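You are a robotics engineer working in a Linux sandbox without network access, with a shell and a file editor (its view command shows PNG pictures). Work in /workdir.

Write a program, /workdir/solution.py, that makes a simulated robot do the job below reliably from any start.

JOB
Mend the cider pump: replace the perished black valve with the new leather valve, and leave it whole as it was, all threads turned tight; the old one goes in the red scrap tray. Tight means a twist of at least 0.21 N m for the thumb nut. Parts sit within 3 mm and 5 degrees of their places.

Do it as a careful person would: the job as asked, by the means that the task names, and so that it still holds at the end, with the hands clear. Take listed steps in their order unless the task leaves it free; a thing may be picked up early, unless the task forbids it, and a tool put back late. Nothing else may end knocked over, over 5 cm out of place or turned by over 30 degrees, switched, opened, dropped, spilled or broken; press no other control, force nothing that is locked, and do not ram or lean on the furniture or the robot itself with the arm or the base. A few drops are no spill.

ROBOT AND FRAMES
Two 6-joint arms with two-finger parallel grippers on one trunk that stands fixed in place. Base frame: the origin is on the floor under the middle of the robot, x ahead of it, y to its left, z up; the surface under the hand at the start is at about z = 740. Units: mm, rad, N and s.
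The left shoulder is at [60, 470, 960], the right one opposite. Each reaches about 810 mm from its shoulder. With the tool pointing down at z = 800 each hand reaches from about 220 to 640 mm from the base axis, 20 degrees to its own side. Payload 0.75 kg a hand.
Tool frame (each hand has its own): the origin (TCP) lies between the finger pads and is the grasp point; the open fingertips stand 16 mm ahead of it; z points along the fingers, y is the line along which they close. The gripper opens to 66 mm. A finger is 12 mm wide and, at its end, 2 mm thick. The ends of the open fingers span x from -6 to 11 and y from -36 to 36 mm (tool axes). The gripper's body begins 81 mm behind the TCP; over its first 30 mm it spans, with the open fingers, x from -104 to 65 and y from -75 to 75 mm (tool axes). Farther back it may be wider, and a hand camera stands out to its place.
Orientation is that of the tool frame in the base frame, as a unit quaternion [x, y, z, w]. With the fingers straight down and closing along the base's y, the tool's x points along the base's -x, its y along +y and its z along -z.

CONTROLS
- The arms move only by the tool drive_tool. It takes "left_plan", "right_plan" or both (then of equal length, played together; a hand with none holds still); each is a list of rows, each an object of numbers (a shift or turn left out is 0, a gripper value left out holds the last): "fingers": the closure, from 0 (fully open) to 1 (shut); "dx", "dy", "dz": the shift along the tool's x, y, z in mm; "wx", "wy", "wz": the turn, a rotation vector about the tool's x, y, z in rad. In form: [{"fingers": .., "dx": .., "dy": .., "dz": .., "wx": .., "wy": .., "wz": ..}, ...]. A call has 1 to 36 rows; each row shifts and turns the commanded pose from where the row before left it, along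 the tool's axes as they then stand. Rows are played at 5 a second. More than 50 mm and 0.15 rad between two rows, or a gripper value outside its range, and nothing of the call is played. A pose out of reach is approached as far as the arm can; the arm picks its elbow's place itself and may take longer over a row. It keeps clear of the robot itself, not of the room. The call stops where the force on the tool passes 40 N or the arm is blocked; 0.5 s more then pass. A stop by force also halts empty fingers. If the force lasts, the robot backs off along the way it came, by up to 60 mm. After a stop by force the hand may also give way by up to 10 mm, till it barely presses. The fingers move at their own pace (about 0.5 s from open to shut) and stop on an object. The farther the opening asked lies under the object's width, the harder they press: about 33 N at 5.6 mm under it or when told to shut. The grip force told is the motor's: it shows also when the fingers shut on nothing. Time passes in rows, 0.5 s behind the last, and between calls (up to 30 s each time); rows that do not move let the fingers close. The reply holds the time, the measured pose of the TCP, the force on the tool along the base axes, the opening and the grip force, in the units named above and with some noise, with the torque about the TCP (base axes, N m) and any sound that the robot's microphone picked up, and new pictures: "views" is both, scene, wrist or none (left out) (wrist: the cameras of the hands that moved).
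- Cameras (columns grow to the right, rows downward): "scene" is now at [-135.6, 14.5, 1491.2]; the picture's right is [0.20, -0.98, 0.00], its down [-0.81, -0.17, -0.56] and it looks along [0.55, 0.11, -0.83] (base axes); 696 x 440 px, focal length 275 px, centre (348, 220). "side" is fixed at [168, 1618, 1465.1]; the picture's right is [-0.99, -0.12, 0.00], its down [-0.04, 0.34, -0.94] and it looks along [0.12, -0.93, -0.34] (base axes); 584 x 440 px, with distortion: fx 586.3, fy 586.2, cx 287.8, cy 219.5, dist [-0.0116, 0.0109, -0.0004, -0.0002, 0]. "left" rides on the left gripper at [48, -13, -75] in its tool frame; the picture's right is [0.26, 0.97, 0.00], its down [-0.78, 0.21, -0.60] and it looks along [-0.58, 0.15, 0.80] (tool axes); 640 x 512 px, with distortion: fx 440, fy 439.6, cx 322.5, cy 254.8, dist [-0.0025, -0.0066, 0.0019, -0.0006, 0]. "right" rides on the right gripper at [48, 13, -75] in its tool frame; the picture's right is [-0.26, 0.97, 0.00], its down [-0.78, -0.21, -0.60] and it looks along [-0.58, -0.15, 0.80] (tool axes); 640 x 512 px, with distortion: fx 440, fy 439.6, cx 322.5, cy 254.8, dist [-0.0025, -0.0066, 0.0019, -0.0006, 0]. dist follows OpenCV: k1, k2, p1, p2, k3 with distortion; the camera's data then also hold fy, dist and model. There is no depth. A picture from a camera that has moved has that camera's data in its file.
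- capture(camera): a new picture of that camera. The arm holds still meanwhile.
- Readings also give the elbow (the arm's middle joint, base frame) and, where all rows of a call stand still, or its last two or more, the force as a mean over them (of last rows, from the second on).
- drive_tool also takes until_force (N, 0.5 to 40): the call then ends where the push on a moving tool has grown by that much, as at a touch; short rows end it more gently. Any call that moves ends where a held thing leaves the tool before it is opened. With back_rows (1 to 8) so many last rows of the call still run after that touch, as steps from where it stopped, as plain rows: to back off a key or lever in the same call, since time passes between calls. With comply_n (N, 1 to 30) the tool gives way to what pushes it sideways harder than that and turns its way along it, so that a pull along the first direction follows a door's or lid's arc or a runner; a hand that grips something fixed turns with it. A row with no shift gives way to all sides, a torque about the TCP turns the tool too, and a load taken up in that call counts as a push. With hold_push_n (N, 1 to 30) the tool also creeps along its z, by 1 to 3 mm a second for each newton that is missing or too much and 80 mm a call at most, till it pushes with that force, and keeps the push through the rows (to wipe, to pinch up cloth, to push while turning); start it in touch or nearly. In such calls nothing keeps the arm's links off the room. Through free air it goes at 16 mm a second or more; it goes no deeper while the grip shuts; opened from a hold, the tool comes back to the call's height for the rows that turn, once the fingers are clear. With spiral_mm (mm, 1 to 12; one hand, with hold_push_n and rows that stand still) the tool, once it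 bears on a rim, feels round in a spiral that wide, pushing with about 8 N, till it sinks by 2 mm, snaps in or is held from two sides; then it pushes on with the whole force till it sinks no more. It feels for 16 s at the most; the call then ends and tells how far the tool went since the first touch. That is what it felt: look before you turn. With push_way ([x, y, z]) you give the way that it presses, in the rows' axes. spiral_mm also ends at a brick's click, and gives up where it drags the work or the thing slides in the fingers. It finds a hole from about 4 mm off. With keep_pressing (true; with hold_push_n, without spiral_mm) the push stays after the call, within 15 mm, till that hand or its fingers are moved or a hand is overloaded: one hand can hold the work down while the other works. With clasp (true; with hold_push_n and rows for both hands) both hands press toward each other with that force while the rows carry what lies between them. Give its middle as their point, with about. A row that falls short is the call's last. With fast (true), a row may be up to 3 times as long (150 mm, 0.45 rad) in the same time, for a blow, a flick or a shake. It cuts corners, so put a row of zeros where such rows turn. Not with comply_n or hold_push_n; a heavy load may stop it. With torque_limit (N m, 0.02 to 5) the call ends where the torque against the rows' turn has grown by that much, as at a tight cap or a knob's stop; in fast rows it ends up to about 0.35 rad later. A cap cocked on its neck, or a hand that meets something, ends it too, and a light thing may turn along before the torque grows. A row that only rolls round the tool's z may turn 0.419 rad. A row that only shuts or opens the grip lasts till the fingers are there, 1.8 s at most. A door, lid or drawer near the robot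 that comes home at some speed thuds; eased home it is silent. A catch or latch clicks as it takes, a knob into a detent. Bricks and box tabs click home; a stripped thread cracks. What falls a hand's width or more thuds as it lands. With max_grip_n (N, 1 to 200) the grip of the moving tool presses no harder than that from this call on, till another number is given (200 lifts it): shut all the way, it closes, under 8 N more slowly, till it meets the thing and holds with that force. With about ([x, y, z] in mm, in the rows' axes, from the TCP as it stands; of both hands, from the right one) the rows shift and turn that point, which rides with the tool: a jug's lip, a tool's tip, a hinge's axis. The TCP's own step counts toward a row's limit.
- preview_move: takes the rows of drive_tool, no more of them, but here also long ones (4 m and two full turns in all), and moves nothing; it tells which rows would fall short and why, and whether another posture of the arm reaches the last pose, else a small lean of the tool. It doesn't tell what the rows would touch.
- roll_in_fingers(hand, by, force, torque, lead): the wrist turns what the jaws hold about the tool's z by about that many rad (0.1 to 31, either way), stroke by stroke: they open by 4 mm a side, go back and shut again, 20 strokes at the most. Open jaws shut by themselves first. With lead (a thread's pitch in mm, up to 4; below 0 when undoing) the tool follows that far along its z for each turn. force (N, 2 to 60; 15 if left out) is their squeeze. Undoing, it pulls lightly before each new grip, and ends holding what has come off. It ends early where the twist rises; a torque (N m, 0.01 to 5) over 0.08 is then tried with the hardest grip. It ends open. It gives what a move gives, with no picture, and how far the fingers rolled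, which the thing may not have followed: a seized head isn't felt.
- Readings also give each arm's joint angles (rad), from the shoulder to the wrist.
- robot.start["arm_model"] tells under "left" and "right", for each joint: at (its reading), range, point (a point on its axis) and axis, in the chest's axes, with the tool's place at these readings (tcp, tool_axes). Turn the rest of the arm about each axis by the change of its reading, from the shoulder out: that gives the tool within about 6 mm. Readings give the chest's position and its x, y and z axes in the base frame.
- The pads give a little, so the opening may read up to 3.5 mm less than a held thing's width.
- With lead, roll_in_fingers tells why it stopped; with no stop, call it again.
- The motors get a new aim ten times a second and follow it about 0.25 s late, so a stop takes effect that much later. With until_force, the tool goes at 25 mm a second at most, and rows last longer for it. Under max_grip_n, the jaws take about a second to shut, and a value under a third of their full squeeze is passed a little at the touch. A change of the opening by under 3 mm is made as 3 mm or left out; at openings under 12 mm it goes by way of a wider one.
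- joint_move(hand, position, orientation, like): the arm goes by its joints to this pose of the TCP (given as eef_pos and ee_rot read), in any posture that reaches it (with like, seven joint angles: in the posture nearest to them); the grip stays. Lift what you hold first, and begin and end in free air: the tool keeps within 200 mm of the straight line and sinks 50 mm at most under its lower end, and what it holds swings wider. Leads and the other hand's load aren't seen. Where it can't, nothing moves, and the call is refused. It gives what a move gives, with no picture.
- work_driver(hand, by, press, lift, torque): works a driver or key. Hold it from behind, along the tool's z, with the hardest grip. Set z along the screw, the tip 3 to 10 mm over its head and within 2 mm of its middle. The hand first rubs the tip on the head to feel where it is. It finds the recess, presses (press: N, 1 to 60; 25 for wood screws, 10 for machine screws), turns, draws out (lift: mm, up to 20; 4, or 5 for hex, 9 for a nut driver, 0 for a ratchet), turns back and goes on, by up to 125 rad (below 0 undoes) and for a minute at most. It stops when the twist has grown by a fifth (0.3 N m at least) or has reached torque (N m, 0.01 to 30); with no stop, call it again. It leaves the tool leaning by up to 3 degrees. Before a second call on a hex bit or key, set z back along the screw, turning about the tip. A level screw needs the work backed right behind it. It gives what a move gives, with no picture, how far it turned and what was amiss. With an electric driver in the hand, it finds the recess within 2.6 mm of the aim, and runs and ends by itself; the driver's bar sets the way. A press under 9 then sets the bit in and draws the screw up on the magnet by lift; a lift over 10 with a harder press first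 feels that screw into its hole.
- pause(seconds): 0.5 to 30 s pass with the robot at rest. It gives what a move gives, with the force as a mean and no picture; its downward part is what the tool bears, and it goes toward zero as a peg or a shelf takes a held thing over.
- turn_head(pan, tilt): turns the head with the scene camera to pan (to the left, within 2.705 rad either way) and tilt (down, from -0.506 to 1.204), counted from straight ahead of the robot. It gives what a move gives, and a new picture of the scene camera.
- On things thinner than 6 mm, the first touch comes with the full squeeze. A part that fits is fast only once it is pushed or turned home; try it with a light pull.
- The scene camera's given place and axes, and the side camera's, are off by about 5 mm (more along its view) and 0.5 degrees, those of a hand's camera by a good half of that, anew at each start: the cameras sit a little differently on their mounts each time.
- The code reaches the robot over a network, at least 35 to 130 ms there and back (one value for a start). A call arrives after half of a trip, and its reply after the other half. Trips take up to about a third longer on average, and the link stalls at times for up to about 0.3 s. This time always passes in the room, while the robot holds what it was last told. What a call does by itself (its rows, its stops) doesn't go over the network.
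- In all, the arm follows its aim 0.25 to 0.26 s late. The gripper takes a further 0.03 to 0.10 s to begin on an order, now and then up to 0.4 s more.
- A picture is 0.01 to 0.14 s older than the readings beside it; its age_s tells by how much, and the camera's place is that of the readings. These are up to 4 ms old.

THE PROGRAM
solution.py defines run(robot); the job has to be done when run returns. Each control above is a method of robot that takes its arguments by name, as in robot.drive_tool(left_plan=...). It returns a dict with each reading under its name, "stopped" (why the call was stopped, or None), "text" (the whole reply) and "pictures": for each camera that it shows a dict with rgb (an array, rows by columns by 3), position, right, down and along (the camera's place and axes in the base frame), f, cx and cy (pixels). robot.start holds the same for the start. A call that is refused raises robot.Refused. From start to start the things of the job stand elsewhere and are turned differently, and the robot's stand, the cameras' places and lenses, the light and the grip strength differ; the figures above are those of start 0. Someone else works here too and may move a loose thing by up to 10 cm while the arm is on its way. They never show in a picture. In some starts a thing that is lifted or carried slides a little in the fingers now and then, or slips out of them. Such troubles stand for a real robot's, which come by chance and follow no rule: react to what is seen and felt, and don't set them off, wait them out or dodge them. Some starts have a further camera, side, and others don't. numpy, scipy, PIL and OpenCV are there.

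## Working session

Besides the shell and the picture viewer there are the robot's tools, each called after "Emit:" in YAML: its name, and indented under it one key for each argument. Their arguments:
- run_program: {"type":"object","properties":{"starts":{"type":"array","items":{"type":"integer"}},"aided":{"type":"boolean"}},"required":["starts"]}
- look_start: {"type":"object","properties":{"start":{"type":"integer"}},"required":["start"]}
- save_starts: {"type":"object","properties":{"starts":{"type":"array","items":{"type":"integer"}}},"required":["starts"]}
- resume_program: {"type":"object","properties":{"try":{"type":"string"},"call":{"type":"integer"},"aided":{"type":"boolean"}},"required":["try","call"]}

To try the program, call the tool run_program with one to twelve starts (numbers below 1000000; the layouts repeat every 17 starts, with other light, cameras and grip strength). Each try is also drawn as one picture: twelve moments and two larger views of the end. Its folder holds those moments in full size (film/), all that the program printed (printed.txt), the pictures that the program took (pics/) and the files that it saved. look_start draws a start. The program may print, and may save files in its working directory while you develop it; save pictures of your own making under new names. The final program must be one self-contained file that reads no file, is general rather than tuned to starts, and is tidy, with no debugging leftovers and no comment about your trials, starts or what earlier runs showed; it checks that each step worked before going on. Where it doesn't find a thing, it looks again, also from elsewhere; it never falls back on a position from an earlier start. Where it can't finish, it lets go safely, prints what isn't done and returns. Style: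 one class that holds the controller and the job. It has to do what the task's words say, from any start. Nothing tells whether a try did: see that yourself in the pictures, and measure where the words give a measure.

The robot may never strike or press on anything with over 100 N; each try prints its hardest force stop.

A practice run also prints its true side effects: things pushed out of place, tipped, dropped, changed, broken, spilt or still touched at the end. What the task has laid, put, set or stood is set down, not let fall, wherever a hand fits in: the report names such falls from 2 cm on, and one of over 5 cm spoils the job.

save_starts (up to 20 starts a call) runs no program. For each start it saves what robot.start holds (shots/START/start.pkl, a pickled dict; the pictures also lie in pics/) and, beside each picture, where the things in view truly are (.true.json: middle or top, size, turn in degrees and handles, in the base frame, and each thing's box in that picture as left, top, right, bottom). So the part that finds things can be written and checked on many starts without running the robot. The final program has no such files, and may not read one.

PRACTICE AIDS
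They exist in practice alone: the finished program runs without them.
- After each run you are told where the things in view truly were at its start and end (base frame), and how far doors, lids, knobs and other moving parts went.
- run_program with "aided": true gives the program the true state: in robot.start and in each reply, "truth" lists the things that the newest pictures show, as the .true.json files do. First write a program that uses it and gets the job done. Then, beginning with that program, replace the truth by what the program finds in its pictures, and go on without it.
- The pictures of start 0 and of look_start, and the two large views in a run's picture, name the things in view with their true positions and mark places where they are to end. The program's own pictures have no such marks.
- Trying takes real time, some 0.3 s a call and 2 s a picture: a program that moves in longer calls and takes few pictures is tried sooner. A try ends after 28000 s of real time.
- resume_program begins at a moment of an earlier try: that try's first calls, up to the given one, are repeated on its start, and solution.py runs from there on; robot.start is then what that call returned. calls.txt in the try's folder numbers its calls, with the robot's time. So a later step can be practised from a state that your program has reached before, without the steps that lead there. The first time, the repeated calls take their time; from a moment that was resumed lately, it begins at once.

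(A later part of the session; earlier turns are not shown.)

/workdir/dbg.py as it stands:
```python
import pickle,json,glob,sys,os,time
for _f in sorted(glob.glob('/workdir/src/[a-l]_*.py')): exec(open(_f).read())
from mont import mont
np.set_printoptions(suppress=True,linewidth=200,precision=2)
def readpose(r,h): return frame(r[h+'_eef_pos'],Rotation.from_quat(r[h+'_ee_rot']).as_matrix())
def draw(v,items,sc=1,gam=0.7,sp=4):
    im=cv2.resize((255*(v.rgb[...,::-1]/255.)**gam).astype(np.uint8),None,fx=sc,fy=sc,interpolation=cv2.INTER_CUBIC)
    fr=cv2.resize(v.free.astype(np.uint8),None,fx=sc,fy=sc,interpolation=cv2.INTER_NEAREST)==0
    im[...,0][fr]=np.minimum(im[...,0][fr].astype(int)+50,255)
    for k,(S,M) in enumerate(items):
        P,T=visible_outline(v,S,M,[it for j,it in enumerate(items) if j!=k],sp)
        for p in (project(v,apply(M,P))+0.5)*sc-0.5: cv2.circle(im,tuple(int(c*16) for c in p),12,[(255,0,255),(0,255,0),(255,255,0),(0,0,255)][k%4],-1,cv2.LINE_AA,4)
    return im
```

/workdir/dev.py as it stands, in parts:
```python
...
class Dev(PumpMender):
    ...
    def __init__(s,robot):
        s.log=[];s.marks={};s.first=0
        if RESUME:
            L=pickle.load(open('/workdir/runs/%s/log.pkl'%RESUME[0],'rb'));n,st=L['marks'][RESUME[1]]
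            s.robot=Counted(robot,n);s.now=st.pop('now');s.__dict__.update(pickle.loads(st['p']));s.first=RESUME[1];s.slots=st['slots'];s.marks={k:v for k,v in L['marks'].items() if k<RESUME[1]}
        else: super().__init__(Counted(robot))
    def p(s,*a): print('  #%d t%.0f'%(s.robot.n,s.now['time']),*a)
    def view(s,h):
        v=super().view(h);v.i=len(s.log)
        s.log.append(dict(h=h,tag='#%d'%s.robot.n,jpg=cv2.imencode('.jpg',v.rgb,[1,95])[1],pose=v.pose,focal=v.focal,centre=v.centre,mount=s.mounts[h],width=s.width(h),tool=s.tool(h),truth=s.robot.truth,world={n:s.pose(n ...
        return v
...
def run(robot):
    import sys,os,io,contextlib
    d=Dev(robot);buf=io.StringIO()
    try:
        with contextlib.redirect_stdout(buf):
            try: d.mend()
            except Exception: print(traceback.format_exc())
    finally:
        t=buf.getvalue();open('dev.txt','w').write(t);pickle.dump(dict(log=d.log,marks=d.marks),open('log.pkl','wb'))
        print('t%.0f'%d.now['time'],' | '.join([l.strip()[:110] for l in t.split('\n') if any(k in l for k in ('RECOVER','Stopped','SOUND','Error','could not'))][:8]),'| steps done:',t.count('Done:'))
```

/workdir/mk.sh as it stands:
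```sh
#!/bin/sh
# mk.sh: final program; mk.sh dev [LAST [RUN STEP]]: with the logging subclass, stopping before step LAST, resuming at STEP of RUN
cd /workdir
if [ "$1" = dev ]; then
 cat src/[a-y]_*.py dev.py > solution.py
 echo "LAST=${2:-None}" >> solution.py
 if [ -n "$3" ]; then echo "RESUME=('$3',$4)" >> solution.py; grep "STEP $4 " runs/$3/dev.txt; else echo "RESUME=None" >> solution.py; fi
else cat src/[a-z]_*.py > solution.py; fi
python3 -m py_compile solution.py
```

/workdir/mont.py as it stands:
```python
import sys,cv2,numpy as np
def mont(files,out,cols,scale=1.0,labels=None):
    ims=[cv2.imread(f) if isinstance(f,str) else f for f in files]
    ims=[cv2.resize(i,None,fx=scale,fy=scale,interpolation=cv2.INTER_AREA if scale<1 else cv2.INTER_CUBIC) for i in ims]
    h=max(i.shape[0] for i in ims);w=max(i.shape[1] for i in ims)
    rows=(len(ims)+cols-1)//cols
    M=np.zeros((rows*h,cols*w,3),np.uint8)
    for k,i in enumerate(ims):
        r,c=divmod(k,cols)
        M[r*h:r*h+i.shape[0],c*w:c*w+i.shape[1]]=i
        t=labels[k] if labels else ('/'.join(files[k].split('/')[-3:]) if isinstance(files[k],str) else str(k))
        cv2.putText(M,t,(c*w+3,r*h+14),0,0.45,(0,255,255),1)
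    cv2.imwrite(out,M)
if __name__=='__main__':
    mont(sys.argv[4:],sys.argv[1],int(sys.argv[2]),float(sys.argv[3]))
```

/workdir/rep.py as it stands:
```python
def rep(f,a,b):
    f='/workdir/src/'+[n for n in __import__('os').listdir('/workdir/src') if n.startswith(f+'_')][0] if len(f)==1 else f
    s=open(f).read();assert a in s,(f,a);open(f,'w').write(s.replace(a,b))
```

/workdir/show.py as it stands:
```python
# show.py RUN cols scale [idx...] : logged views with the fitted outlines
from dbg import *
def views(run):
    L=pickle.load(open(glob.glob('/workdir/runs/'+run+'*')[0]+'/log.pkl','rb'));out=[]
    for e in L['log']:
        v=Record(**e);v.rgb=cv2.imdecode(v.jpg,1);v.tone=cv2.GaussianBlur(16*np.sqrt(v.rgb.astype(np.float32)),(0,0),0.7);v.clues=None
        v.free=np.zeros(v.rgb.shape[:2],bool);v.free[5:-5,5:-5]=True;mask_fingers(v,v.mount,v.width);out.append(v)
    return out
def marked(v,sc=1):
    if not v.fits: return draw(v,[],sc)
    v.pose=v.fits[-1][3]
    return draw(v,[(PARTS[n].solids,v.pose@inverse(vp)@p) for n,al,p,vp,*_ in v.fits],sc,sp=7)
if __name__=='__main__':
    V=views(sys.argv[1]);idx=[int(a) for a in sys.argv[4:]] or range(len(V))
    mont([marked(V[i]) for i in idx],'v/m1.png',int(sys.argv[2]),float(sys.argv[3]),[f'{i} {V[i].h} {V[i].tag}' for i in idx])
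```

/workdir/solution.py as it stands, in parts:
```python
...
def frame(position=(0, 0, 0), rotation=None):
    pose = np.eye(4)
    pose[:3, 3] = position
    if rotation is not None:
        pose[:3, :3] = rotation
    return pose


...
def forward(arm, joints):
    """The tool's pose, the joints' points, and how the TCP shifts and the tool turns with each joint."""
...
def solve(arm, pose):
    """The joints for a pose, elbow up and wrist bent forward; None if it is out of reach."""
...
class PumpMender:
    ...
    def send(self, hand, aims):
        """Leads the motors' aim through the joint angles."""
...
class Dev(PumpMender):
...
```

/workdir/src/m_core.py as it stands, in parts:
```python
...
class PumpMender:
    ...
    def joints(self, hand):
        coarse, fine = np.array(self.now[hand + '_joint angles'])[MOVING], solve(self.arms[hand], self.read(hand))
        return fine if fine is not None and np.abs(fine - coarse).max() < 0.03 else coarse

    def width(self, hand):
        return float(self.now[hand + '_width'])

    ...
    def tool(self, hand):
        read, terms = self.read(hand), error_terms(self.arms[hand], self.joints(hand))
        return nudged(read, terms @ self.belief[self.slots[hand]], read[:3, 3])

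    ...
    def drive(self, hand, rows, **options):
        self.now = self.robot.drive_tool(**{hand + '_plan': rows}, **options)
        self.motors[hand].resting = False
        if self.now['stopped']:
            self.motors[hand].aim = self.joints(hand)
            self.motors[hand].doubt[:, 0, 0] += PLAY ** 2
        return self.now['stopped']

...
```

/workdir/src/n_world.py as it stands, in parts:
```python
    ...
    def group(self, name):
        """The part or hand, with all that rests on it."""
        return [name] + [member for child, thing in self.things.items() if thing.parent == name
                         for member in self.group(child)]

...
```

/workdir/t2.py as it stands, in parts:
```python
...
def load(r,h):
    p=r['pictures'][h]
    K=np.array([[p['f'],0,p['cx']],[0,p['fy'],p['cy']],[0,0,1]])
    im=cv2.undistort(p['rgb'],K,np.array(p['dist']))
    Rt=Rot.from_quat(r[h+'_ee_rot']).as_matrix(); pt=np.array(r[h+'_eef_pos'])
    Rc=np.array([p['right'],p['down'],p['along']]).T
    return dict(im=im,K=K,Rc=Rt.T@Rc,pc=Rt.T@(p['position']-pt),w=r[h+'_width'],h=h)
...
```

Emit:
run_program:
  starts: [0,1,8,9,3,13]
  aided: true

```text
start 0: the program ran to its end; ended at 897 s after 498 calls; force stops 0; side effects: none; picture: runs/030_start0/film.png
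truly, at the start (base frame, mm): cider pump foot middle [391.0, 52.0, 822.0], turned -109.0 degrees; new leather valve middle [450.0, 390.0, 753.0], turned -90.0 degrees; copper barrel middle [391.0, 52.0, 836.0], turned -109.0 degrees; pump plunger middle [391.0, 52.0, 875.0], turned -109.0 degrees; pump head middle [374.0, 58.0, 899.0], turned -109.0 degrees; thumb nut middle [410.0, 107.0, 905.0], turned -109.0 degrees; thumb nut middle [372.0, -3.0, 905.0], turned -109.0 degrees; plunger grip middle [391.0, 52.0, 946.0], turned -109.0 degrees; red scrap tray top [457.0, -178.0, 744.0], turned -85.0 degrees; red scrap tray middle [457.0, -178.0, 752.0], turned -85.0 degrees
truly, at the end (base frame, mm): cider pump foot middle [389.0, 64.0, 822.0], turned -106.0 degrees; new leather valve middle [450.0, 390.0, 753.0], turned -90.0 degrees; copper barrel middle [282.0, 277.0, 790.0], turned -13.0 degrees; pump plunger middle [282.0, 277.0, 813.0], turned -12.0 degrees; pump head middle [278.0, 259.0, 853.0], turned -12.0 degrees; thumb nut middle [443.0, 243.0, 749.0], turned 34.0 degrees; thumb nut middle [377.0, 236.0, 749.0], turned 111.0 degrees; plunger grip middle [282.0, 277.0, 883.0], turned -12.0 degrees; perished black valve middle [388.0, 62.0, 791.0], turned -110.0 degrees; red scrap tray top [457.0, -178.0, 744.0], turned -85.0 degrees; white spares dish middle [450.0, 390.0, 746.0], turned -90.0 degrees; red scrap tray middle [457.0, -178.0, 752.0], turned -85.0 degrees
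t897 #377 t618 RECOVER guard | #397 t651 RECOVER foot | #410 t680 RECOVER foot | #423 t709 RECOVER foot | #435 t738 RECOVER foot | #448 t767 RECOVER foot | #461 t797 RECOVER foot | #487 t843 RECOVER old valve | steps done: 5

start 1: the program ran to its end; ended at 634 s after 374 calls; force stops 0; side effects: none; picture: runs/030_start1/film.png
truly, at the start (base frame, mm): cider pump foot middle [463.0, 55.0, 822.0], turned -62.0 degrees; new leather valve middle [503.0, 322.0, 753.0], turned -91.0 degrees; copper barrel middle [463.0, 55.0, 836.0], turned -62.0 degrees; pump plunger middle [463.0, 55.0, 875.0], turned -62.0 degrees; pump head middle [447.0, 46.0, 899.0], turned -62.0 degrees; thumb nut middle [435.0, 106.0, 905.0], turned -62.0 degrees; thumb nut middle [490.0, 4.0, 905.0], turned -62.0 degrees; plunger grip middle [463.0, 55.0, 946.0], turned -62.0 degrees; red scrap tray top [518.0, -224.0, 744.0], turned -88.0 degrees; red scrap tray middle [518.0, -224.0, 752.0], turned -88.0 degrees
truly, at the end (base frame, mm): cider pump foot middle [482.0, 59.0, 822.0], turned -50.0 degrees; new leather valve middle [503.0, 322.0, 753.0], turned -91.0 degrees; copper barrel middle [483.0, 60.0, 836.0], turned -49.0 degrees; pump plunger middle [483.0, 60.0, 875.0], turned -50.0 degrees; pump head middle [468.0, 48.0, 899.0], turned -50.0 degrees; thumb nut middle [410.0, 207.0, 749.0], turned 127.0 degrees; thumb nut middle [520.0, 15.0, 905.0], turned 18.0 degrees; plunger grip middle [483.0, 60.0, 946.0], turned -50.0 degrees; red scrap tray top [518.0, -224.0, 744.0], turned -88.0 degrees; pump leaflet middle [733.0, 119.0, 873.0], turned -97.0 degrees; white spares dish middle [503.0, 322.0, 746.0], turned -91.0 degrees; red scrap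 tray middle [518.0, -224.0, 752.0], turned -88.0 degrees
t634 #107 t188 RECOVER foot | #131 t224 RECOVER foot | #150 t256 RECOVER foot | #211 t347 RECOVER foot | #250 t418 RECOVER foot | #264 t445 RECOVER foot | #292 t487 RECOVER foot | #321 t527 RECOVER foot | steps done: 2

start 8: the program ran to its end; ended at 541 s after 369 calls; force stops 6, the hardest at 40 N; side effects: cp barrel is still touched; picture: runs/030_start8/film.png
truly, at the start (base frame, mm): cider pump foot middle [413.0, 61.0, 822.0], turned -77.0 degrees; new leather valve middle [500.0, 333.0, 753.0], turned -93.0 degrees; copper barrel middle [413.0, 61.0, 836.0], turned -77.0 degrees; pump plunger middle [413.0, 61.0, 875.0], turned -77.0 degrees; pump head middle [395.0, 57.0, 899.0], turned -77.0 degrees; thumb nut middle [399.0, 117.0, 905.0], turned -77.0 degrees; thumb nut middle [426.0, 4.0, 905.0], turned -77.0 degrees; plunger grip middle [413.0, 61.0, 946.0], turned -77.0 degrees; red scrap tray top [588.0, -258.0, 744.0], turned -75.0 degrees
truly, at the end (base frame, mm): cider pump foot middle [406.0, 65.0, 822.0], turned -73.0 degrees; new leather valve middle [500.0, 333.0, 753.0], turned -93.0 degrees; copper barrel middle [403.0, 62.0, 837.0], turned -72.0 degrees; pump plunger middle [405.0, 64.0, 876.0], turned -72.0 degrees; pump head middle [388.0, 59.0, 900.0], turned -73.0 degrees; thumb nut middle [411.0, 236.0, 749.0], turned 106.0 degrees; thumb nut middle [317.0, 238.0, 749.0], turned -11.0 degrees; plunger grip middle [407.0, 65.0, 946.0], turned -72.0 degrees; red scrap tray top [588.0, -258.0, 744.0], turned -75.0 degrees; white spares dish middle [500.0, 333.0, 746.0], turned -93.0 degrees; pump leaflet middle [733.0, 127.0, 873.0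], turned -89.0 degrees; red scrap tray middle [588.0, -258.0, 752.0], turned -75.0 degrees
t541 #366 t534 RECOVER foot | Stopped, as I find no clear way for the right hand. Not done: lift off the barrel, plunger and head; take out  | The right hand could not be cleared: foot | steps done: 3

start 9: the program ran to its end; ended at 543 s after 338 calls; force stops 5, the hardest at 40 N; side effects: cp barrel is still touched; picture: runs/030_start9/film.png
truly, at the start (base frame, mm): cider pump foot middle [377.0, 117.0, 822.0], turned -83.0 degrees; new leather valve middle [450.0, 490.0, 753.0], turned -90.0 degrees; copper barrel middle [377.0, 117.0, 836.0], turned -83.0 degrees; pump plunger middle [377.0, 117.0, 875.0], turned -83.0 degrees; pump head middle [359.0, 115.0, 899.0], turned -83.0 degrees; thumb nut middle [371.0, 174.0, 905.0], turned -83.0 degrees; thumb nut middle [384.0, 59.0, 905.0], turned -83.0 degrees; plunger grip middle [377.0, 117.0, 946.0], turned -83.0 degrees; red scrap tray top [514.0, -104.0, 744.0], turned -76.0 degrees; white spares dish middle [450.0, 490.0, 746.0], turned -90.0 degrees; pump leaflet middle [694.0, 260.0, 873.0], turned -79.0 degrees; red scrap tray middle [514.0, -104.0, 752.0], turned -76.0 degrees
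truly, at the end (base frame, mm): cider pump foot middle [366.0, 124.0, 822.0], turned -77.0 degrees; new leather valve middle [450.0, 490.0, 753.0], turned -90.0 degrees; copper barrel middle [364.0, 122.0, 837.0], turned -77.0 degrees; pump plunger middle [365.0, 123.0, 876.0], turned -77.0 degrees; pump head middle [348.0, 120.0, 899.0], turned -77.0 degrees; thumb nut middle [445.0, 321.0, 749.0], turned 91.0 degrees; thumb nut middle [353.0, 320.0, 749.0], turned 144.0 degrees; plunger grip middle [365.0, 124.0, 946.0], turned -77.0 degrees; red scrap tray top [514.0, -104.0, 744.0], turned -76.0 degrees; red scrap tray middle [514.0, -104.0, 752.0], turned -76.0 degrees; pump leaflet middle [694.0, 260.0, 873.0], turned -79.0 degrees; white spares dish middle [450.0, 490.0, 746.0], turned -90.0 degrees
t543 #335 t535 RECOVER foot | Stopped, as I find no clear way for the right hand. Not done: lift off the barrel, plunger and head; take out  | The right hand could not be cleared: foot | steps done: 3

start 3: the program ran to its end; ended at 645 s after 404 calls; force stops 0; side effects: none; picture: runs/030_start3/film.png
truly, at the start (base frame, mm): cider pump foot middle [403.0, -72.0, 822.0], turned -61.0 degrees; new leather valve middle [453.0, 282.0, 753.0], turned -88.0 degrees; copper barrel middle [403.0, -72.0, 836.0], turned -61.0 degrees; pump plunger middle [403.0, -73.0, 875.0], turned -61.0 degrees; pump head middle [387.0, -81.0, 899.0], turned -60.0 degrees; thumb nut middle [374.0, -22.0, 905.0], turned -60.0 degrees; thumb nut middle [432.0, -123.0, 905.0], turned -61.0 degrees; plunger grip middle [403.0, -73.0, 946.0], turned -61.0 degrees; red scrap tray top [457.0, -309.0, 744.0], turned -90.0 degrees; red scrap tray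 middle [457.0, -309.0, 752.0], turned -90.0 degrees; white spares dish middle [453.0, 282.0, 746.0], turned -88.0 degrees
truly, at the end (base frame, mm): cider pump foot middle [381.0, -85.0, 822.0], turned -58.0 degrees; new leather valve middle [453.0, 282.0, 753.0], turned -88.0 degrees; valve guard middle [373.0, -92.0, 810.0], turned -64.0 degrees; copper barrel middle [323.0, -446.0, 790.0], turned 178.0 degrees; pump plunger middle [322.0, -447.0, 813.0], turned 178.0 degrees; pump head middle [323.0, -430.0, 853.0], turned 178.0 degrees; thumb nut middle [290.0, -200.0, 749.0], turned 65.0 degrees; thumb nut middle [451.0, -443.0, 749.0], turned 44.0 degrees; plunger grip middle [322.0, -448.0, 884.0], turned 178.0 degrees; perished black valve middle [381.0, -85.0, 791.0], turned -57.0 degrees; red scrap tray top [457.0, -309.0, 744.0], turned -90.0 degrees; red scrap tray middle [457.0, -309.0, 752.0], turned -90.0 degrees; white spares dish middle [453.0, 282.0, 746.0], turned -88.0 degrees
t645 #352 t531 RECOVER guard | #390 t590 RECOVER old valve | #398 t604 RECOVER old valve | Stopped, as I find no place to pass the old valve across. Not done: lay the old valve in the scrap tray; seat  | steps done: 5

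start 13: the program ran to its end; ended at 745 s after 446 calls; force stops 7, the hardest at 40 N; side effects: cp barrel is still touched; picture: runs/030_start13/film.png
truly, at the start (base frame, mm): cider pump foot middle [419.0, -34.0, 822.0], turned -44.0 degrees; new leather valve middle [453.0, 219.0, 753.0], turned -93.0 degrees; copper barrel middle [419.0, -34.0, 836.0], turned -44.0 degrees; pump plunger middle [419.0, -34.0, 875.0], turned -44.0 degrees; pump head middle [406.0, -47.0, 899.0], turned -44.0 degrees; thumb nut middle [377.0, 6.0, 905.0], turned -44.0 degrees; thumb nut middle [461.0, -74.0, 905.0], turned -44.0 degrees; plunger grip middle [419.0, -34.0, 946.0], turned -44.0 degrees; red scrap tray top [502.0, -371.0, 744.0], turned -98.0 degrees; red scrap tray middle [502.0, -371.0, 752.0], turned -98.0 degrees; white spares dish middle [453.0, 219.0, 746.0], turned -93.0 degrees
truly, at the end (base frame, mm): cider pump foot middle [416.0, -31.0, 822.0], turned -46.0 degrees; new leather valve middle [453.0, 219.0, 753.0], turned -93.0 degrees; copper barrel middle [412.0, -34.0, 838.0], turned -50.0 degrees; pump plunger middle [414.0, -32.0, 877.0], turned -48.0 degrees; pump head middle [402.0, -44.0, 901.0], turned -46.0 degrees; thumb nut middle [447.0, 398.0, 749.0], turned -175.0 degrees; thumb nut middle [447.0, -241.0, 749.0], turned 74.0 degrees; plunger grip middle [416.0, -30.0, 947.0], turned -48.0 degrees; red scrap tray top [502.0, -371.0, 744.0], turned -98.0 degrees; pump leaflet middle [681.0, 31.0, 873.0], turned -94.0 degrees; white spares dish middle [453.0, 219.0, 746.0], turned -93.0 degrees; red scrap tray middle [502.0, -371.0, 752.0], turned -98.0 degrees; striped shirt middle [621.0, 496.0,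 770.0], its own corners (two of the hem, then the upper outer ends) [[633.0, 464.0, 749.0], [640.0, 490.0, 741.0], [708.0, 554.0, 741.0], [522.0, 469.0, 742.0]], the middle of its top edge [605.0, 540.0, 742.0], 21% lying open
t745 #266 t437 RECOVER foot | #286 t473 RECOVER foot | #310 t515 RECOVER foot | #333 t556 RECOVER foot | #357 t598 RECOVER foot | #383 t642 RECOVER foot | #443 t737 RECOVER foot | Stopped, as I find no clear way for the right hand. Not done: lift off the barrel, plunger and head; take out  | steps done: 3
```

```bash
cd /workdir && for s in 9 8 0; do echo == $s; sed -n '/STEP 3/,/STEP 4/p' runs/030_start$s/dev.txt | cut -c1-150 | head -34; done
```

```text
== 9
  #304 t493 === STEP 3 barrel
  #304 t493 take barrel right lean 1.22 merit 0.89 to [ 285. -280.  740.]
  #306 t498 went left [ 300.  380. 1060.] off [ 1.5 -0.4  3.3] 3s
  #308 t504 went right [314.6  97.4 882.6] off [-2.   2.4  1.9] 6s
  #309 t504 v37 foot ok q0.71 c0.71 n520 d [ 3.2 -4.5  0. ] tilt 0.5 
  #310 t506 settle x0 [ 1.4 -0.5  1. ] [ 0.2 -0.1  0.1]
  #311 t506 v38 foot ok q0.63 c0.66 n544 d [-0.6  0.6 -0.2] tilt 0.4 
  #320 t517 settle x8 [ 1.8 -0.5  0.3] [-0.2 -0.1 -0.7]
  #322 t519 clamp right barrel 54.8 33.0
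  #324 t521 settle x2 [-0.1  0.   5.9] [ 0.2 -0.2  0.1]
  #326 t523 settle x2 [ 1.4  2.5 11.8] [ 0.5 -0.7 -0.2]
  #328 t525 settle x2 [ 1.7  2.7 17.6] [ 0.5 -0.9  0. ]
  #330 t528 settle x2 [ 3.1  3.5 22.2] [ 0.8 -1.1  0.5]
  #331 STOP stopped in row 2 (right hand): the force on the tool passed its limit at 40 N (the readings are from after the stop); the commande
  #332 STOP stopped in row 3 (right hand): the force on the tool passed its limit at 40 N (the readings are from after the stop); the commande
  #332 t530 settle x2 [ 3.8  3.5 28.5] [ 1.  -0.9  0.6]
  #333 STOP stopped in row 6 (right hand): the force on the tool passed its limit at 40 N (the readings are from after the stop); the commande
  #334 t532 v39 barrel ok q0.94 c0.86 n67 d [3.6 2.9 0.3] tilt 1.2 err [-1.   0.1  0.2] true [364.0, 122.0, 837.0] yaw -76 tilt 2
  #335 STOP stopped in row 4 (right hand): the force on the tool passed its limit at 40 N (the readings are from after the stop); the commande
  #335 t535 RECOVER foot
Stopped, as I find no clear way for the right hand. Not done: lift off the barrel, plunger and head; take out the valve guard; lay the old valve in th
  #337 t540 went left [ 300.  380. 1060.] off [ 0.9 -0.5  2.4] 4s
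  #338 STOP stopped in row 4 (right hand): the force on the tool passed its limit at 40 N (the readings are from after the stop); the commande
The right hand could not be cleared: foot
== 8
  #336 t493 === STEP 3 barrel
  #336 t493 take barrel right lean 1.22 merit 0.96 to [ 285. -240.  740.]
  #338 t500 went left [ 300.  380. 1060.] off [-1.7  3.9 -5.5] 5s
  #340 t505 went right [354.9  55.3 882.6] off [-0.7  0.3 -0.2] 6s
  #341 t505 v38 foot ok q0.82 c0.67 n549 d [2.9 3.1 2.9] tilt 0.7 
  #342 t507 settle x0 [ 1.  -0.7 -0.1] [-0.1 -0.1 -0.4]
  #343 t507 v39 foot ok q0.80 c0.57 n571 d [-0.8  0.  -0.2] tilt 0.3 
  #351 t516 settle x7 [ 0.7 -0.2 -0.7] [-0.  -0.7  0.6]
  #353 t519 clamp right barrel 55.2 32.9
  #355 t521 settle x2 [0.1 0.1 6.1] [ 0.1 -0.3  0.3]
  #357 t523 settle x2 [ 1.5  2.2 11.8] [ 0.5 -1.4  0.6]
  #359 t524 settle x2 [ 2.7  2.7 17. ] [ 0.6 -1.1  0.6]
  #361 STOP stopped in row 2 (right hand): the force on the tool passed its limit at 40 N (the readings are from after the stop); the commande
  #361 t527 settle x2 [ 3.   2.  22.9] [ 1.2 -1.   0.2]
  #362 STOP stopped in row 3 (right hand): the force on the tool passed its limit at 40 N (the readings are from after the stop); the commande
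  #363 STOP stopped in row 3 (right hand): the force on the tool passed its limit at 40 N (the readings are from after the stop); the commande
  #363 t530 settle x2 [ 4.5  3.  28.3] [ 0.8 -1.  -0.1]
  #364 STOP stopped in row 7 (right hand): the force on the tool passed its limit at 40 N (the readings are from after the stop); the commande
  #365 t532 v40 barrel ok q0.99 c0.71 n62 d [5.4 2.5 0.7] tilt 2.6 err [-0.6 -0.4  1.3] true [403.0, 63.0, 837.0] yaw -72 tilt 4
  #366 STOP stopped in row 4 (right hand): the force on the tool passed its limit at 40 N (the readings are from after the stop); the commande
  #366 t534 RECOVER foot
Stopped, as I find no clear way for the right hand. Not done: lift off the barrel, plunger and head; take out the valve guard; lay the old valve in th
  #368 t538 went left [ 300.  380. 1060.] off [-0.1  0.5 -3.1] 3s
  #369 STOP stopped in row 4 (right hand): the force on the tool passed its limit at 40 N (the readings are from after the stop); the commande
The right hand could not be cleared: foot
== 0
  #338 t560 === STEP 3 barrel
  #338 t560 take barrel left lean 1.22 merit 0.90 to [285. 280. 740.]
  #341 t570 went left [338.4  70.9 882.6] off [ 0.7 -0.6 -0.2] 5s
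  #342 t570 v38 foot ok q0.81 c0.77 n521 d [-4.   2.4  1.2] tilt 0.3 
  #343 t572 settle x0 [ 0.2 -0.1  0.5] [-0.1 -0.2  0.4]
  #344 t572 v39 foot ok q0.83 c0.72 n561 d [ 0.   0.4 -0.3] tilt 0.1 
  #346 t575 settle x1 [-0.   0.5 -0.8] [-0.3  0.   0.3]
  #348 t577 clamp left barrel 54.8 33.0
  #350 t580 settle x2 [ 0.5 -0.1  5.7] [-0.5 -0.7  0.1]
  #352 t582 settle x2 [ 0.6 -0.2  3.6] [-0.3 -1.  -0.2]
  #353 t583 settle x1 [ 0.2 -0.4  2.4] [-0.2 -0.6 -0.1]
  #355 t585 settle x2 [ 1.  -0.6  3. ] [ 0.1 -1.  -0.3]
  #356 t586 settle x1 [ 0.5 -0.1  1.5] [ 0.1 -0.4 -0. ]
  #358 t587 v40 barrel ok q0.94 c0.85 n67 d [ 0.5 -0.3 -0. ] tilt 0.8 err [-0.7 -0.3 -0.4] true [390.0, 65.0, 875.0] yaw -107 tilt 0
  #360 t594 went left [284.5 274.7 858.7] off [ 3.1 -2.9  2.2] 7s
  #361 t594 v41 barrel ok q0.92 c0.78 n66 d [ 0.1 -0.3  0. ] tilt 0.7 err [-0.7  3.7  0.1] true [285.0, 273.0, 832.0] yaw -13 tilt 0
  #362 t597 settle x0 [-0.2  3.  -0. ] [ 0.8 -0.  -0. ]
  #366 t601 lower 0.0 aside [-0.3 -2.1] F [-4.1, 4.0, 15.3]
  #370 t605 v42 barrel ok q0.72 c0.79 n339 d [-0.1 -0.5  1.1] tilt 0.2 err [-1.   4.7  1.1] true [282.0, 277.0, 790.0] yaw -13 tilt 0
Done: lift off the barrel, plunger and head
  #370 t605 === STEP 4 guard
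```

```bash
cd /workdir && cat > trk.py <<'E'
# trk.py RUN [names]: where things truly were at each view, changes only
import pickle,glob,sys
for d in sorted(glob.glob('/workdir/runs/'+sys.argv[1]+'*')):
  L=pickle.load(open(d+'/log.pkl','rb'));print(d[14:],'marks',{k:v[0] for k,v in L['marks'].items()})
  for nm in sys.argv[2:] or ['foot']:
    last=None;out=[]
    for i,e in enumerate(L['log']):
        T=[o for o in e['truth'] or [] if nm in o['name'] and 'centre' in o]
        if not T: continue
        c=[tuple(round(a) for a in (*o['centre'],o['yaw'],o['tilt'])) for o in T]
        if last is None or len(c)!=len(last) or max(abs(a-b) for p,q in zip(c,last) for a,b in zip(p,q))>1: out.append('v%d%s %s'%(i,e['tag'],' '.join(str(p).replace(' ','') for p in c)));last=c
    print('  ',nm,' | '.join(out))
E
python3 trk.py 030
```

```text
030_start0 marks {0: 0, 1: 20, 2: 166, 3: 338, 4: 370, 5: 390}
   foot v0#3 (391,52,822,-109,0) | v12#84 (393,53,822,-109,0) | v15#111 (392,55,822,-108,0) | v16#119 (391,58,822,-106,0) | v17#128 (390,61,822,-105,0) | v18#139 (390,63,822,-105,0) | v20#155 (391,65,822,-105,0) | v34#317 (389,64,822,-106,0)
030_start1 marks {0: 0, 1: 20, 2: 189}
   foot v0#3 (463,55,822,-62,0) | v15#107 (461,57,822,-61,0) | v36#215 (482,60,822,-49,0)
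030_start13 marks {0: 0, 1: 20, 2: 179, 3: 413}
   foot v0#3 (419,-34,822,-44,0) | v16#126 (418,-32,822,-44,0) | v19#160 (416,-29,822,-45,0) | v44#333 (416,-31,822,-46,0)
030_start3 marks {0: 0, 1: 20, 2: 184, 3: 312, 4: 346, 5: 370}
   foot v0#3 (403,-72,822,-61,0) | v15#111 (400,-72,822,-59,0) | v16#119 (397,-72,822,-58,0) | v17#135 (394,-73,822,-56,0) | v18#145 (390,-73,822,-54,0) | v19#158 (386,-74,822,-52,0) | v30#268 (385,-77,822,-54,0) | v31#276 (384,-80,822,-55,0) | v32#284 (383,-82,822,-56,0) | v33#292 (381,-85,822,-58,0)
030_start8 marks {0: 0, 1: 20, 2: 156, 3: 336}
   foot v0#3 (413,61,822,-77,0) | v16#115 (410,64,822,-75,0) | v17#126 (408,66,822,-74,0) | v18#136 (406,67,822,-73,0) | v26#224 (406,65,822,-73,0)
030_start9 marks {0: 0, 1: 22, 2: 174, 3: 304}
   foot v0#3 (377,117,822,-83,0) | v16#115 (375,119,822,-82,0) | v17#123 (373,121,822,-81,0) | v18#131 (371,122,822,-80,0) | v19#139 (369,124,822,-78,0) | v20#149 (367,126,822,-77,0) | v33#284 (366,124,822,-77,0)
```

```bash
cd /workdir && python3 show.py 030_start9 3 0.66 37 38 39 && cp v/m1.png v/a.png && python3 show.py 030_start0 3 0.66 38 39 40 && python3 mont.py v/m2.png 1 1 v/a.png v/m1.png
```

```text
(no output)
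```

View /workdir/v/m2.png

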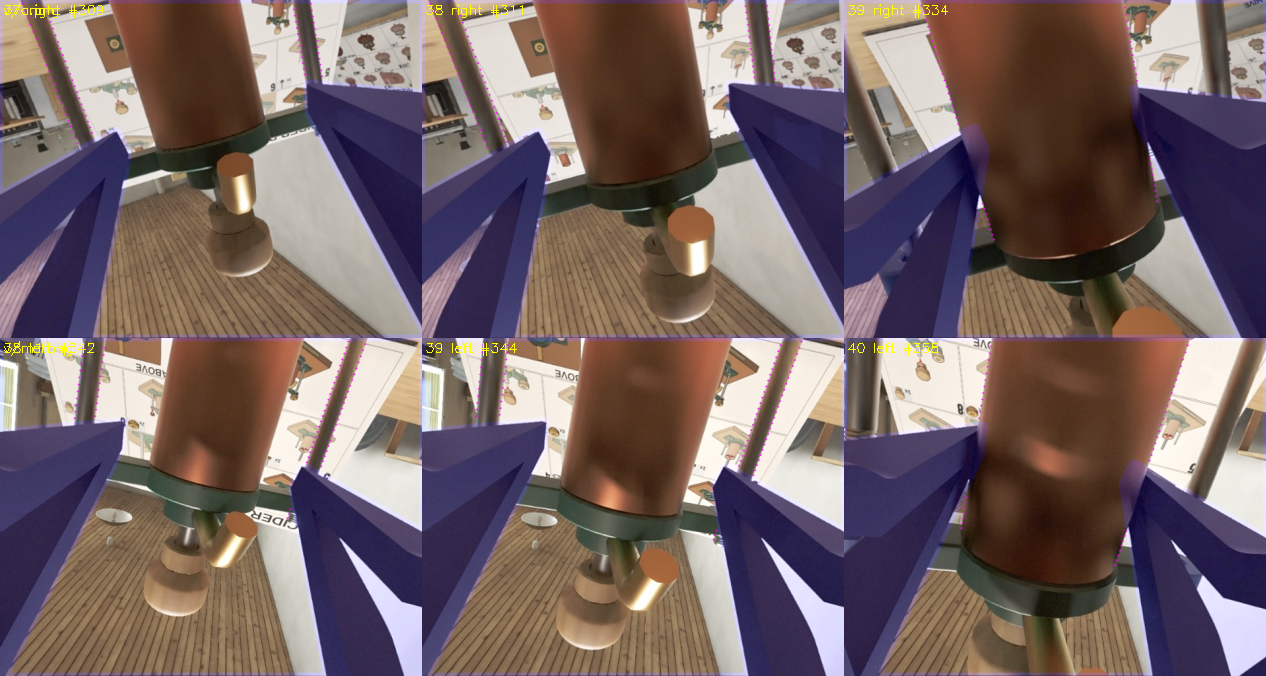

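```bash
cd /workdir && ls runs/030_start9/film runs/030_start8/film | tr '\n' ' '; python3 -c "
import cv2,numpy as np
a=[cv2.imread(f'runs/030_start{s}/film.png')[600:] for s in (9,8,13)]
cv2.imwrite('v/m1.png',np.vstack(a))"
```

```text
runs/030_start8/film: 00_0s.png 01_30s.png 02_55s.png 03_85s.png 04_109s.png 05_139s.png 06_175s.png 07_220s.png 08_272s.png 09_358s.png 10_443s.png 11_541s.png  runs/030_start9/film: 00_0s.png 01_27s.png 02_53s.png 03_85s.png 04_111s.png 05_141s.png 06_176s.png 07_222s.png 08_275s.png 09_363s.png 10_450s.png 11_543s.png 
```

View /workdir/v/m1.png

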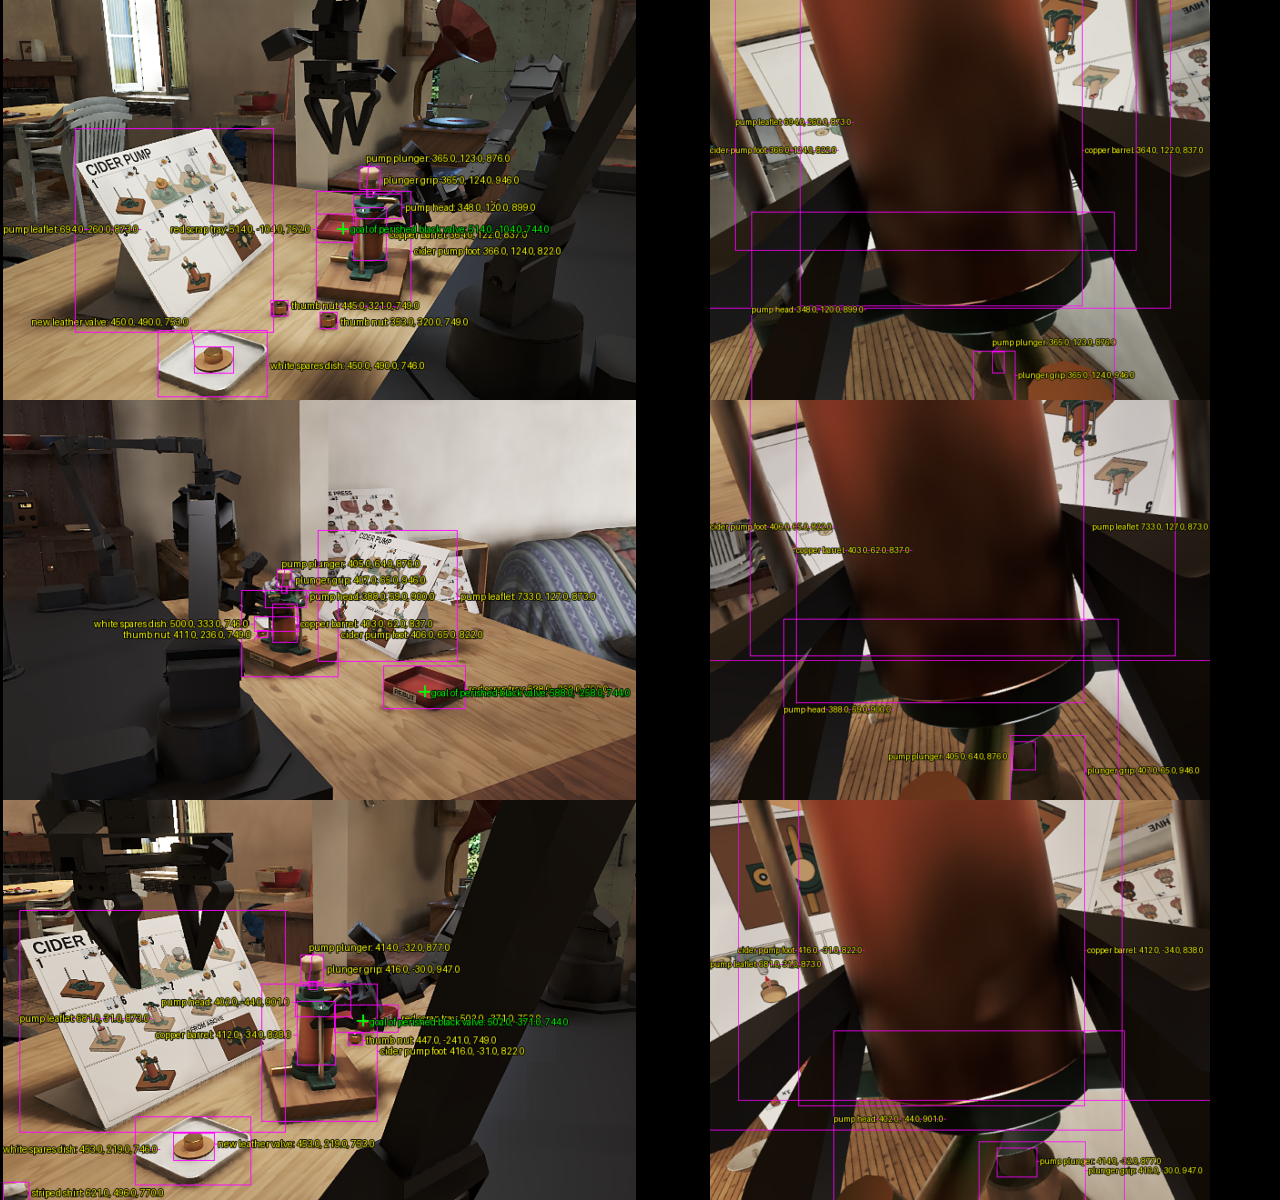

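```bash
cd /workdir
python3 - <<'E'
from rep import rep
rep('/workdir/dev.py',"    def view(s,h):","""    def drive(s,h,rows,**o):
        r=super().drive(h,rows,**o);m=s.motors[h]
        s.calls.append(dict(n=s.robot.n,h=h,aim=m.aim.copy(),q=s.joints(h),lag=m.lag.copy(),F=np.array(s.now[h+'_contact_force']),M=np.array(s.now[h+'_wrist_torque']),w=s.width(h),stop=r,tool=s.tool(h),rows=len(rows),fing='fingers' in rows[0] or 'dx' not in rows[0],held=s.group(h)[1:2]))
        return r
    def view(s,h):""")
rep('/workdir/dev.py',"s.log=[];s.marks={}","s.log=[];s.calls=[];s.marks={}")
rep('/workdir/dev.py',"dict(log=d.log,marks=d.marks)","dict(log=d.log,marks=d.marks,calls=d.calls,arms=d.arms)")
E
sh mk.sh dev 4 030_start9 3
```

```text
  #304 t493 === STEP 3 barrel
```

Emit:
resume_program:
  try: "030_start9"
  call: 304
  aided: true

```text
start 9: the program ran to its end; ended at 540 s after 34 calls; force stops 6, the hardest at 40 N; side effects: cp barrel is still touched; picture: runs/031_start9/film.png
truly, at the start (base frame, mm): cider pump foot middle [377.0, 117.0, 822.0], turned -83.0 degrees; new leather valve middle [450.0, 490.0, 753.0], turned -90.0 degrees; copper barrel middle [377.0, 117.0, 836.0], turned -83.0 degrees; pump plunger middle [377.0, 117.0, 875.0], turned -83.0 degrees; pump head middle [359.0, 115.0, 899.0], turned -83.0 degrees; thumb nut middle [371.0, 174.0, 905.0], turned -83.0 degrees; thumb nut middle [384.0, 59.0, 905.0], turned -83.0 degrees; plunger grip middle [377.0, 117.0, 946.0], turned -83.0 degrees; red scrap tray top [514.0, -104.0, 744.0], turned -76.0 degrees; white spares dish middle [450.0, 490.0, 746.0], turned -90.0 degrees; pump leaflet middle [694.0, 260.0, 873.0], turned -79.0 degrees; red scrap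 tray middle [514.0, -104.0, 752.0], turned -76.0 degrees
truly, at the end (base frame, mm): cider pump foot middle [366.0, 124.0, 822.0], turned -77.0 degrees; new leather valve middle [450.0, 490.0, 753.0], turned -90.0 degrees; copper barrel middle [361.0, 120.0, 839.0], turned -75.0 degrees; pump plunger middle [364.0, 123.0, 878.0], turned -74.0 degrees; pump head middle [347.0, 120.0, 904.0], turned -77.0 degrees; thumb nut middle [445.0, 321.0, 749.0], turned 91.0 degrees; thumb nut middle [353.0, 320.0, 749.0], turned 144.0 degrees; plunger grip middle [367.0, 127.0, 948.0], turned -74.0 degrees; red scrap tray top [514.0, -104.0, 744.0], turned -76.0 degrees; red scrap tray middle [514.0, -104.0, 752.0], turned -76.0 degrees; pump leaflet middle [694.0, 260.0, 873.0], turned -79.0 degrees; white spares dish middle [450.0, 490.0, 746.0], turned -90.0 degrees
t540 #335 t534 RECOVER foot | Stopped, as I find no clear way for the right hand. Not done: lift off the barrel, plunger and head | The right hand could not be cleared: foot | steps done: 0
```

```bash
ls /workdir/runs | tail -2
```

```text
030_start9
031_start9
```

```bash
cd /workdir && cat > t22.py <<'E'
from dbg import *
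import solution
sys.modules['__main__'].Record=Record
L=pickle.load(open(glob.glob('runs/'+sys.argv[1]+'*')[0]+'/log.pkl','rb'))
X=[];Y=[]
for c in L['calls']:
    J=forward(L['arms'][c['h']],c['q'])[2]
    tau=-J.T@np.r_[c['F']/1000,c['M']] if 0 else -(J[:3].T@c['F']/1000+J[3:].T@c['M'])
    e=(c['aim']-c['q'])*1000
    print(c['n'],c['h'][0],'e',e.round(0),'tau',tau.round(2),'F',c['F'].round(0),'z%.1f'%c['tool'][2,3],'S' if c['stop'] else '')
    if not c['stop']: X.append(e);Y.append(tau)
X=np.array(X);Y=np.array(Y)
for j in range(6):
    A=np.c_[X[:,j]/1000,np.ones(len(X))];k,*_=np.linalg.lstsq(A,Y[:,j],rcond=None);print(j,k,np.std(A@k-Y[:,j]).round(3),np.std(Y[:,j]).round(3))
E
python3 t22.py 031
```

```text
305 r e [ 19.   5.  -7. -19.   0.  14.] tau [ 0.   0.   0.1  0.   0.  -0. ] F [0. 0. 0.] z1065.9 
306 l e [ -3.  10.  13.   2. -18.   1.] tau [ 0.1 -0.7 -0.5  0.   0.3 -0. ] F [ 1. -0. -3.] z1063.2 
307 r e [  7.  11.  -9. -13.   4.   8.] tau [ 0.7  1.1 -0.8 -0.4 -0.9  0. ] F [-1. -6.  3.] z901.5 
308 r e [  2.  12. -10.  -3.  -3.  -7.] tau [ 1.2  0.8 -1.  -0.5 -1.2 -0.1] F [-1. -7.  2.] z884.1 
310 r e [  1.   8.  -5. -11.  -3.   3.] tau [ 1.2  0.8 -1.  -0.5 -1.1 -0.1] F [-1. -7.  2.] z873.7 
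312 r e [ -1.  14.  -9. -10.  -1.   8.] tau [ 1.6  1.3 -0.8 -0.2 -1.6  0. ] F [-2. -9.  3.] z865.9 
313 r e [ -6.   2.   1. -16. -11.  13.] tau [ 0.3 -0.6 -1.5 -0.4 -0.8  0.1] F [-3. -6.  0.] z863.9 
314 r e [ -7.   3.  -0. -15.  -9.  14.] tau [-0.1  0.9 -0.6 -0.3 -0.9 -0. ] F [-3. -6.  2.] z863.6 
315 r e [ -8.   3.   1. -16.  -2.   7.] tau [ 0.3  0.4 -0.8 -0.3 -0.6 -0.1] F [-2. -6.  2.] z864.2 
316 r e [-9.  3.  0. -9. -1. -9.] tau [-0.5  0.   0.  -0.1  0.1 -0.1] F [-1.  0.  0.] z864.5 
317 r e [-11.   2.   1. -11.  -3.  -7.] tau [-1.5  0.6  0.2 -0.1  0.2 -0.1] F [-3.  0.  1.] z864.4 
318 r e [-12.   3.   0. -17.  -1.   4.] tau [-0.4 -1.1 -1.4 -0.4 -0.3 -0. ] F [-3. -4. -1.] z864.0 
319 r e [-13.   3.  -1. -10.  -1.   5.] tau [-1.   0.9  0.1 -0.  -0.2 -0.1] F [-3. -2.  2.] z863.9 
320 r e [-15.   1.   3. -21.  -5.   8.] tau [ 0.2  0.7 -1.  -0.3 -1.1  0. ] F [-4. -7.  2.] z863.9 
321 r e [ -5.   3.   1. -18.  -2.   7.] tau [ 0.7 -0.  -1.4 -0.5 -0.8 -0. ] F [-2. -8.  1.] z863.9 
322 r e [ -4.   2.   2. -17.  -1.   6.] tau [-0.1  0.1 -0.6 -0.3 -0.4 -0. ] F [-2. -3.  1.] z863.7 
323 r e [ -5. -17.   1.  -3.  -2.  -8.] tau [ 0.2 -1.7  0.   0.   0.6 -0.1] F [ 2.  4. -4.] z863.8 
324 r e [ -5. -29.   0.  -6.  -1.  -7.] tau [-0.9 -3.1 -0.9 -0.2  1.  -0.1] F [ 1.  4. -6.] z863.7 
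325 r e [ -4. -39.  -3. -11.   3.  -6.] tau [-2.1 -5.4 -0.5 -0.2  2.3 -0.1] F [  3.  14. -11.] z864.1 
326 r e [ -5. -47.  -3. -11.   2. -11.] tau [-2.  -6.5 -0.9 -0.3  2.5 -0.1] F [  4.  15. -13.] z864.3 
327 r e [ -5. -65.  -0.  -7.  -1. -13.] tau [-3.4 -8.8 -0.8 -0.2  3.9 -0.1] F [  5.  22. -18.] z864.3 
328 r e [ -5. -76.   0.  -7.  -0. -16.] tau [-3.5 -9.9 -1.  -0.3  4.3 -0.1] F [  6.  25. -20.] z864.3 
329 r e [  -5. -100.   15.  -10.   -1.  -21.] tau [ -5.2 -10.7   0.   -0.1   5.6  -0.2] F [  8.  33. -22.] z864.3 
330 r e [0. 0. 0. 0. 0. 0.] tau [ 1.3  0.1 -0.4  0.  -0.7  0. ] F [ 1. -3.  0.] z864.0 S
331 r e [0. 0. 0. 0. 0. 0.] tau [ 1.2 -0.1 -0.4 -0.1 -0.6  0. ] F [ 1. -2.  0.] z864.0 S
332 r e [0. 0. 0. 0. 0. 0.] tau [ 0.5 -0.2 -0.4 -0.  -0.3  0. ] F [ 0. -2. -0.] z864.0 S
333 r e [0. 0. 0. 0. 0. 0.] tau [ 0.2 -0.2 -0.4 -0.1 -0.3  0. ] F [-0. -2. -0.] z864.3 S
335 r e [0. 0. 0. 0. 0. 0.] tau [ 1.2 -1.  -1.2 -0.5 -0.5 -0.1] F [ 0. -3. -1.] z864.9 S
336 l e [  0.  14.  23.   1. -22.   5.] tau [-0.3  0.1 -0.5 -0.3 -0.3  0. ] F [-2. -0. -1.] z1066.9 
337 l e [  1.  10.  28.  -3. -25.   6.] tau [0.1 0.2 1.1 0.1 0.4 0. ] F [ 3. -0.  3.] z1063.9 
338 r e [0. 0. 0. 0. 0. 0.] tau [ 1.2 -0.1 -1.5 -0.4 -1.1  0.1] F [-2. -7.  1.] z867.5 S
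0 [56.2 -0.4] 1.538 1.583
1 [114.8  -0.4] 0.727 3.569
2 [31.7 -0.6] 0.528 0.601
3 [ 9.7 -0.1] 0.153 0.163
4 [51.   0.6] 1.787 1.825
5 [ 5.  -0.1] 0.038 0.062
```

```bash
cd /workdir && cat > x1.py <<'E'

def xlift(s,hand,name):
    arm=s.arms[hand];aim=forward(arm,s.motors[hand].aim)[0];up=aim[:3,:3]@s.tool(hand)[2,:3]
    for k in range(1,16):
        if s.send(hand,[solve(arm,frame(up*4*k)@aim)]): break
        v=s.view(hand) if k%3==0 else None
    raise RuntimeError('x')
Dev.lift=xlift
Dev.let_go=lambda s:None
E
sh mk.sh dev 4 030_start9 3; cat x1.py >> solution.py
```

```text
  #304 t493 === STEP 3 barrel
```

Emit:
resume_program:
  try: "030_start9"
  call: 304
  aided: true

```text
start 9: the program ran to its end; ended at 531 s after 38 calls; force stops 0; side effects: cp barrel is still touched; picture: runs/032_start9/film.png
truly, at the start (base frame, mm): cider pump foot middle [377.0, 117.0, 822.0], turned -83.0 degrees; new leather valve middle [450.0, 490.0, 753.0], turned -90.0 degrees; copper barrel middle [377.0, 117.0, 836.0], turned -83.0 degrees; pump plunger middle [377.0, 117.0, 875.0], turned -83.0 degrees; pump head middle [359.0, 115.0, 899.0], turned -83.0 degrees; thumb nut middle [371.0, 174.0, 905.0], turned -83.0 degrees; thumb nut middle [384.0, 59.0, 905.0], turned -83.0 degrees; plunger grip middle [377.0, 117.0, 946.0], turned -83.0 degrees; red scrap tray top [514.0, -104.0, 744.0], turned -76.0 degrees; white spares dish middle [450.0, 490.0, 746.0], turned -90.0 degrees; pump leaflet middle [694.0, 260.0, 873.0], turned -79.0 degrees; red scrap tray middle [514.0, -104.0, 752.0], turned -76.0 degrees
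truly, at the end (base frame, mm): cider pump foot middle [366.0, 124.0, 822.0], turned -77.0 degrees; new leather valve middle [450.0, 490.0, 753.0], turned -90.0 degrees; copper barrel middle [364.0, 123.0, 837.0], turned -76.0 degrees; pump plunger middle [365.0, 123.0, 876.0], turned -76.0 degrees; pump head middle [347.0, 120.0, 899.0], turned -77.0 degrees; thumb nut middle [445.0, 321.0, 749.0], turned 91.0 degrees; thumb nut middle [353.0, 320.0, 749.0], turned 144.0 degrees; plunger grip middle [365.0, 124.0, 946.0], turned -76.0 degrees; red scrap tray top [514.0, -104.0, 744.0], turned -76.0 degrees; red scrap tray middle [514.0, -104.0, 752.0], turned -76.0 degrees; pump leaflet middle [694.0, 260.0, 873.0], turned -79.0 degrees; white spares dish middle [450.0, 490.0, 746.0], turned -90.0 degrees
t531 Stopped, as x. Not done: lift off the barrel, plunger and head | steps done: 0
```

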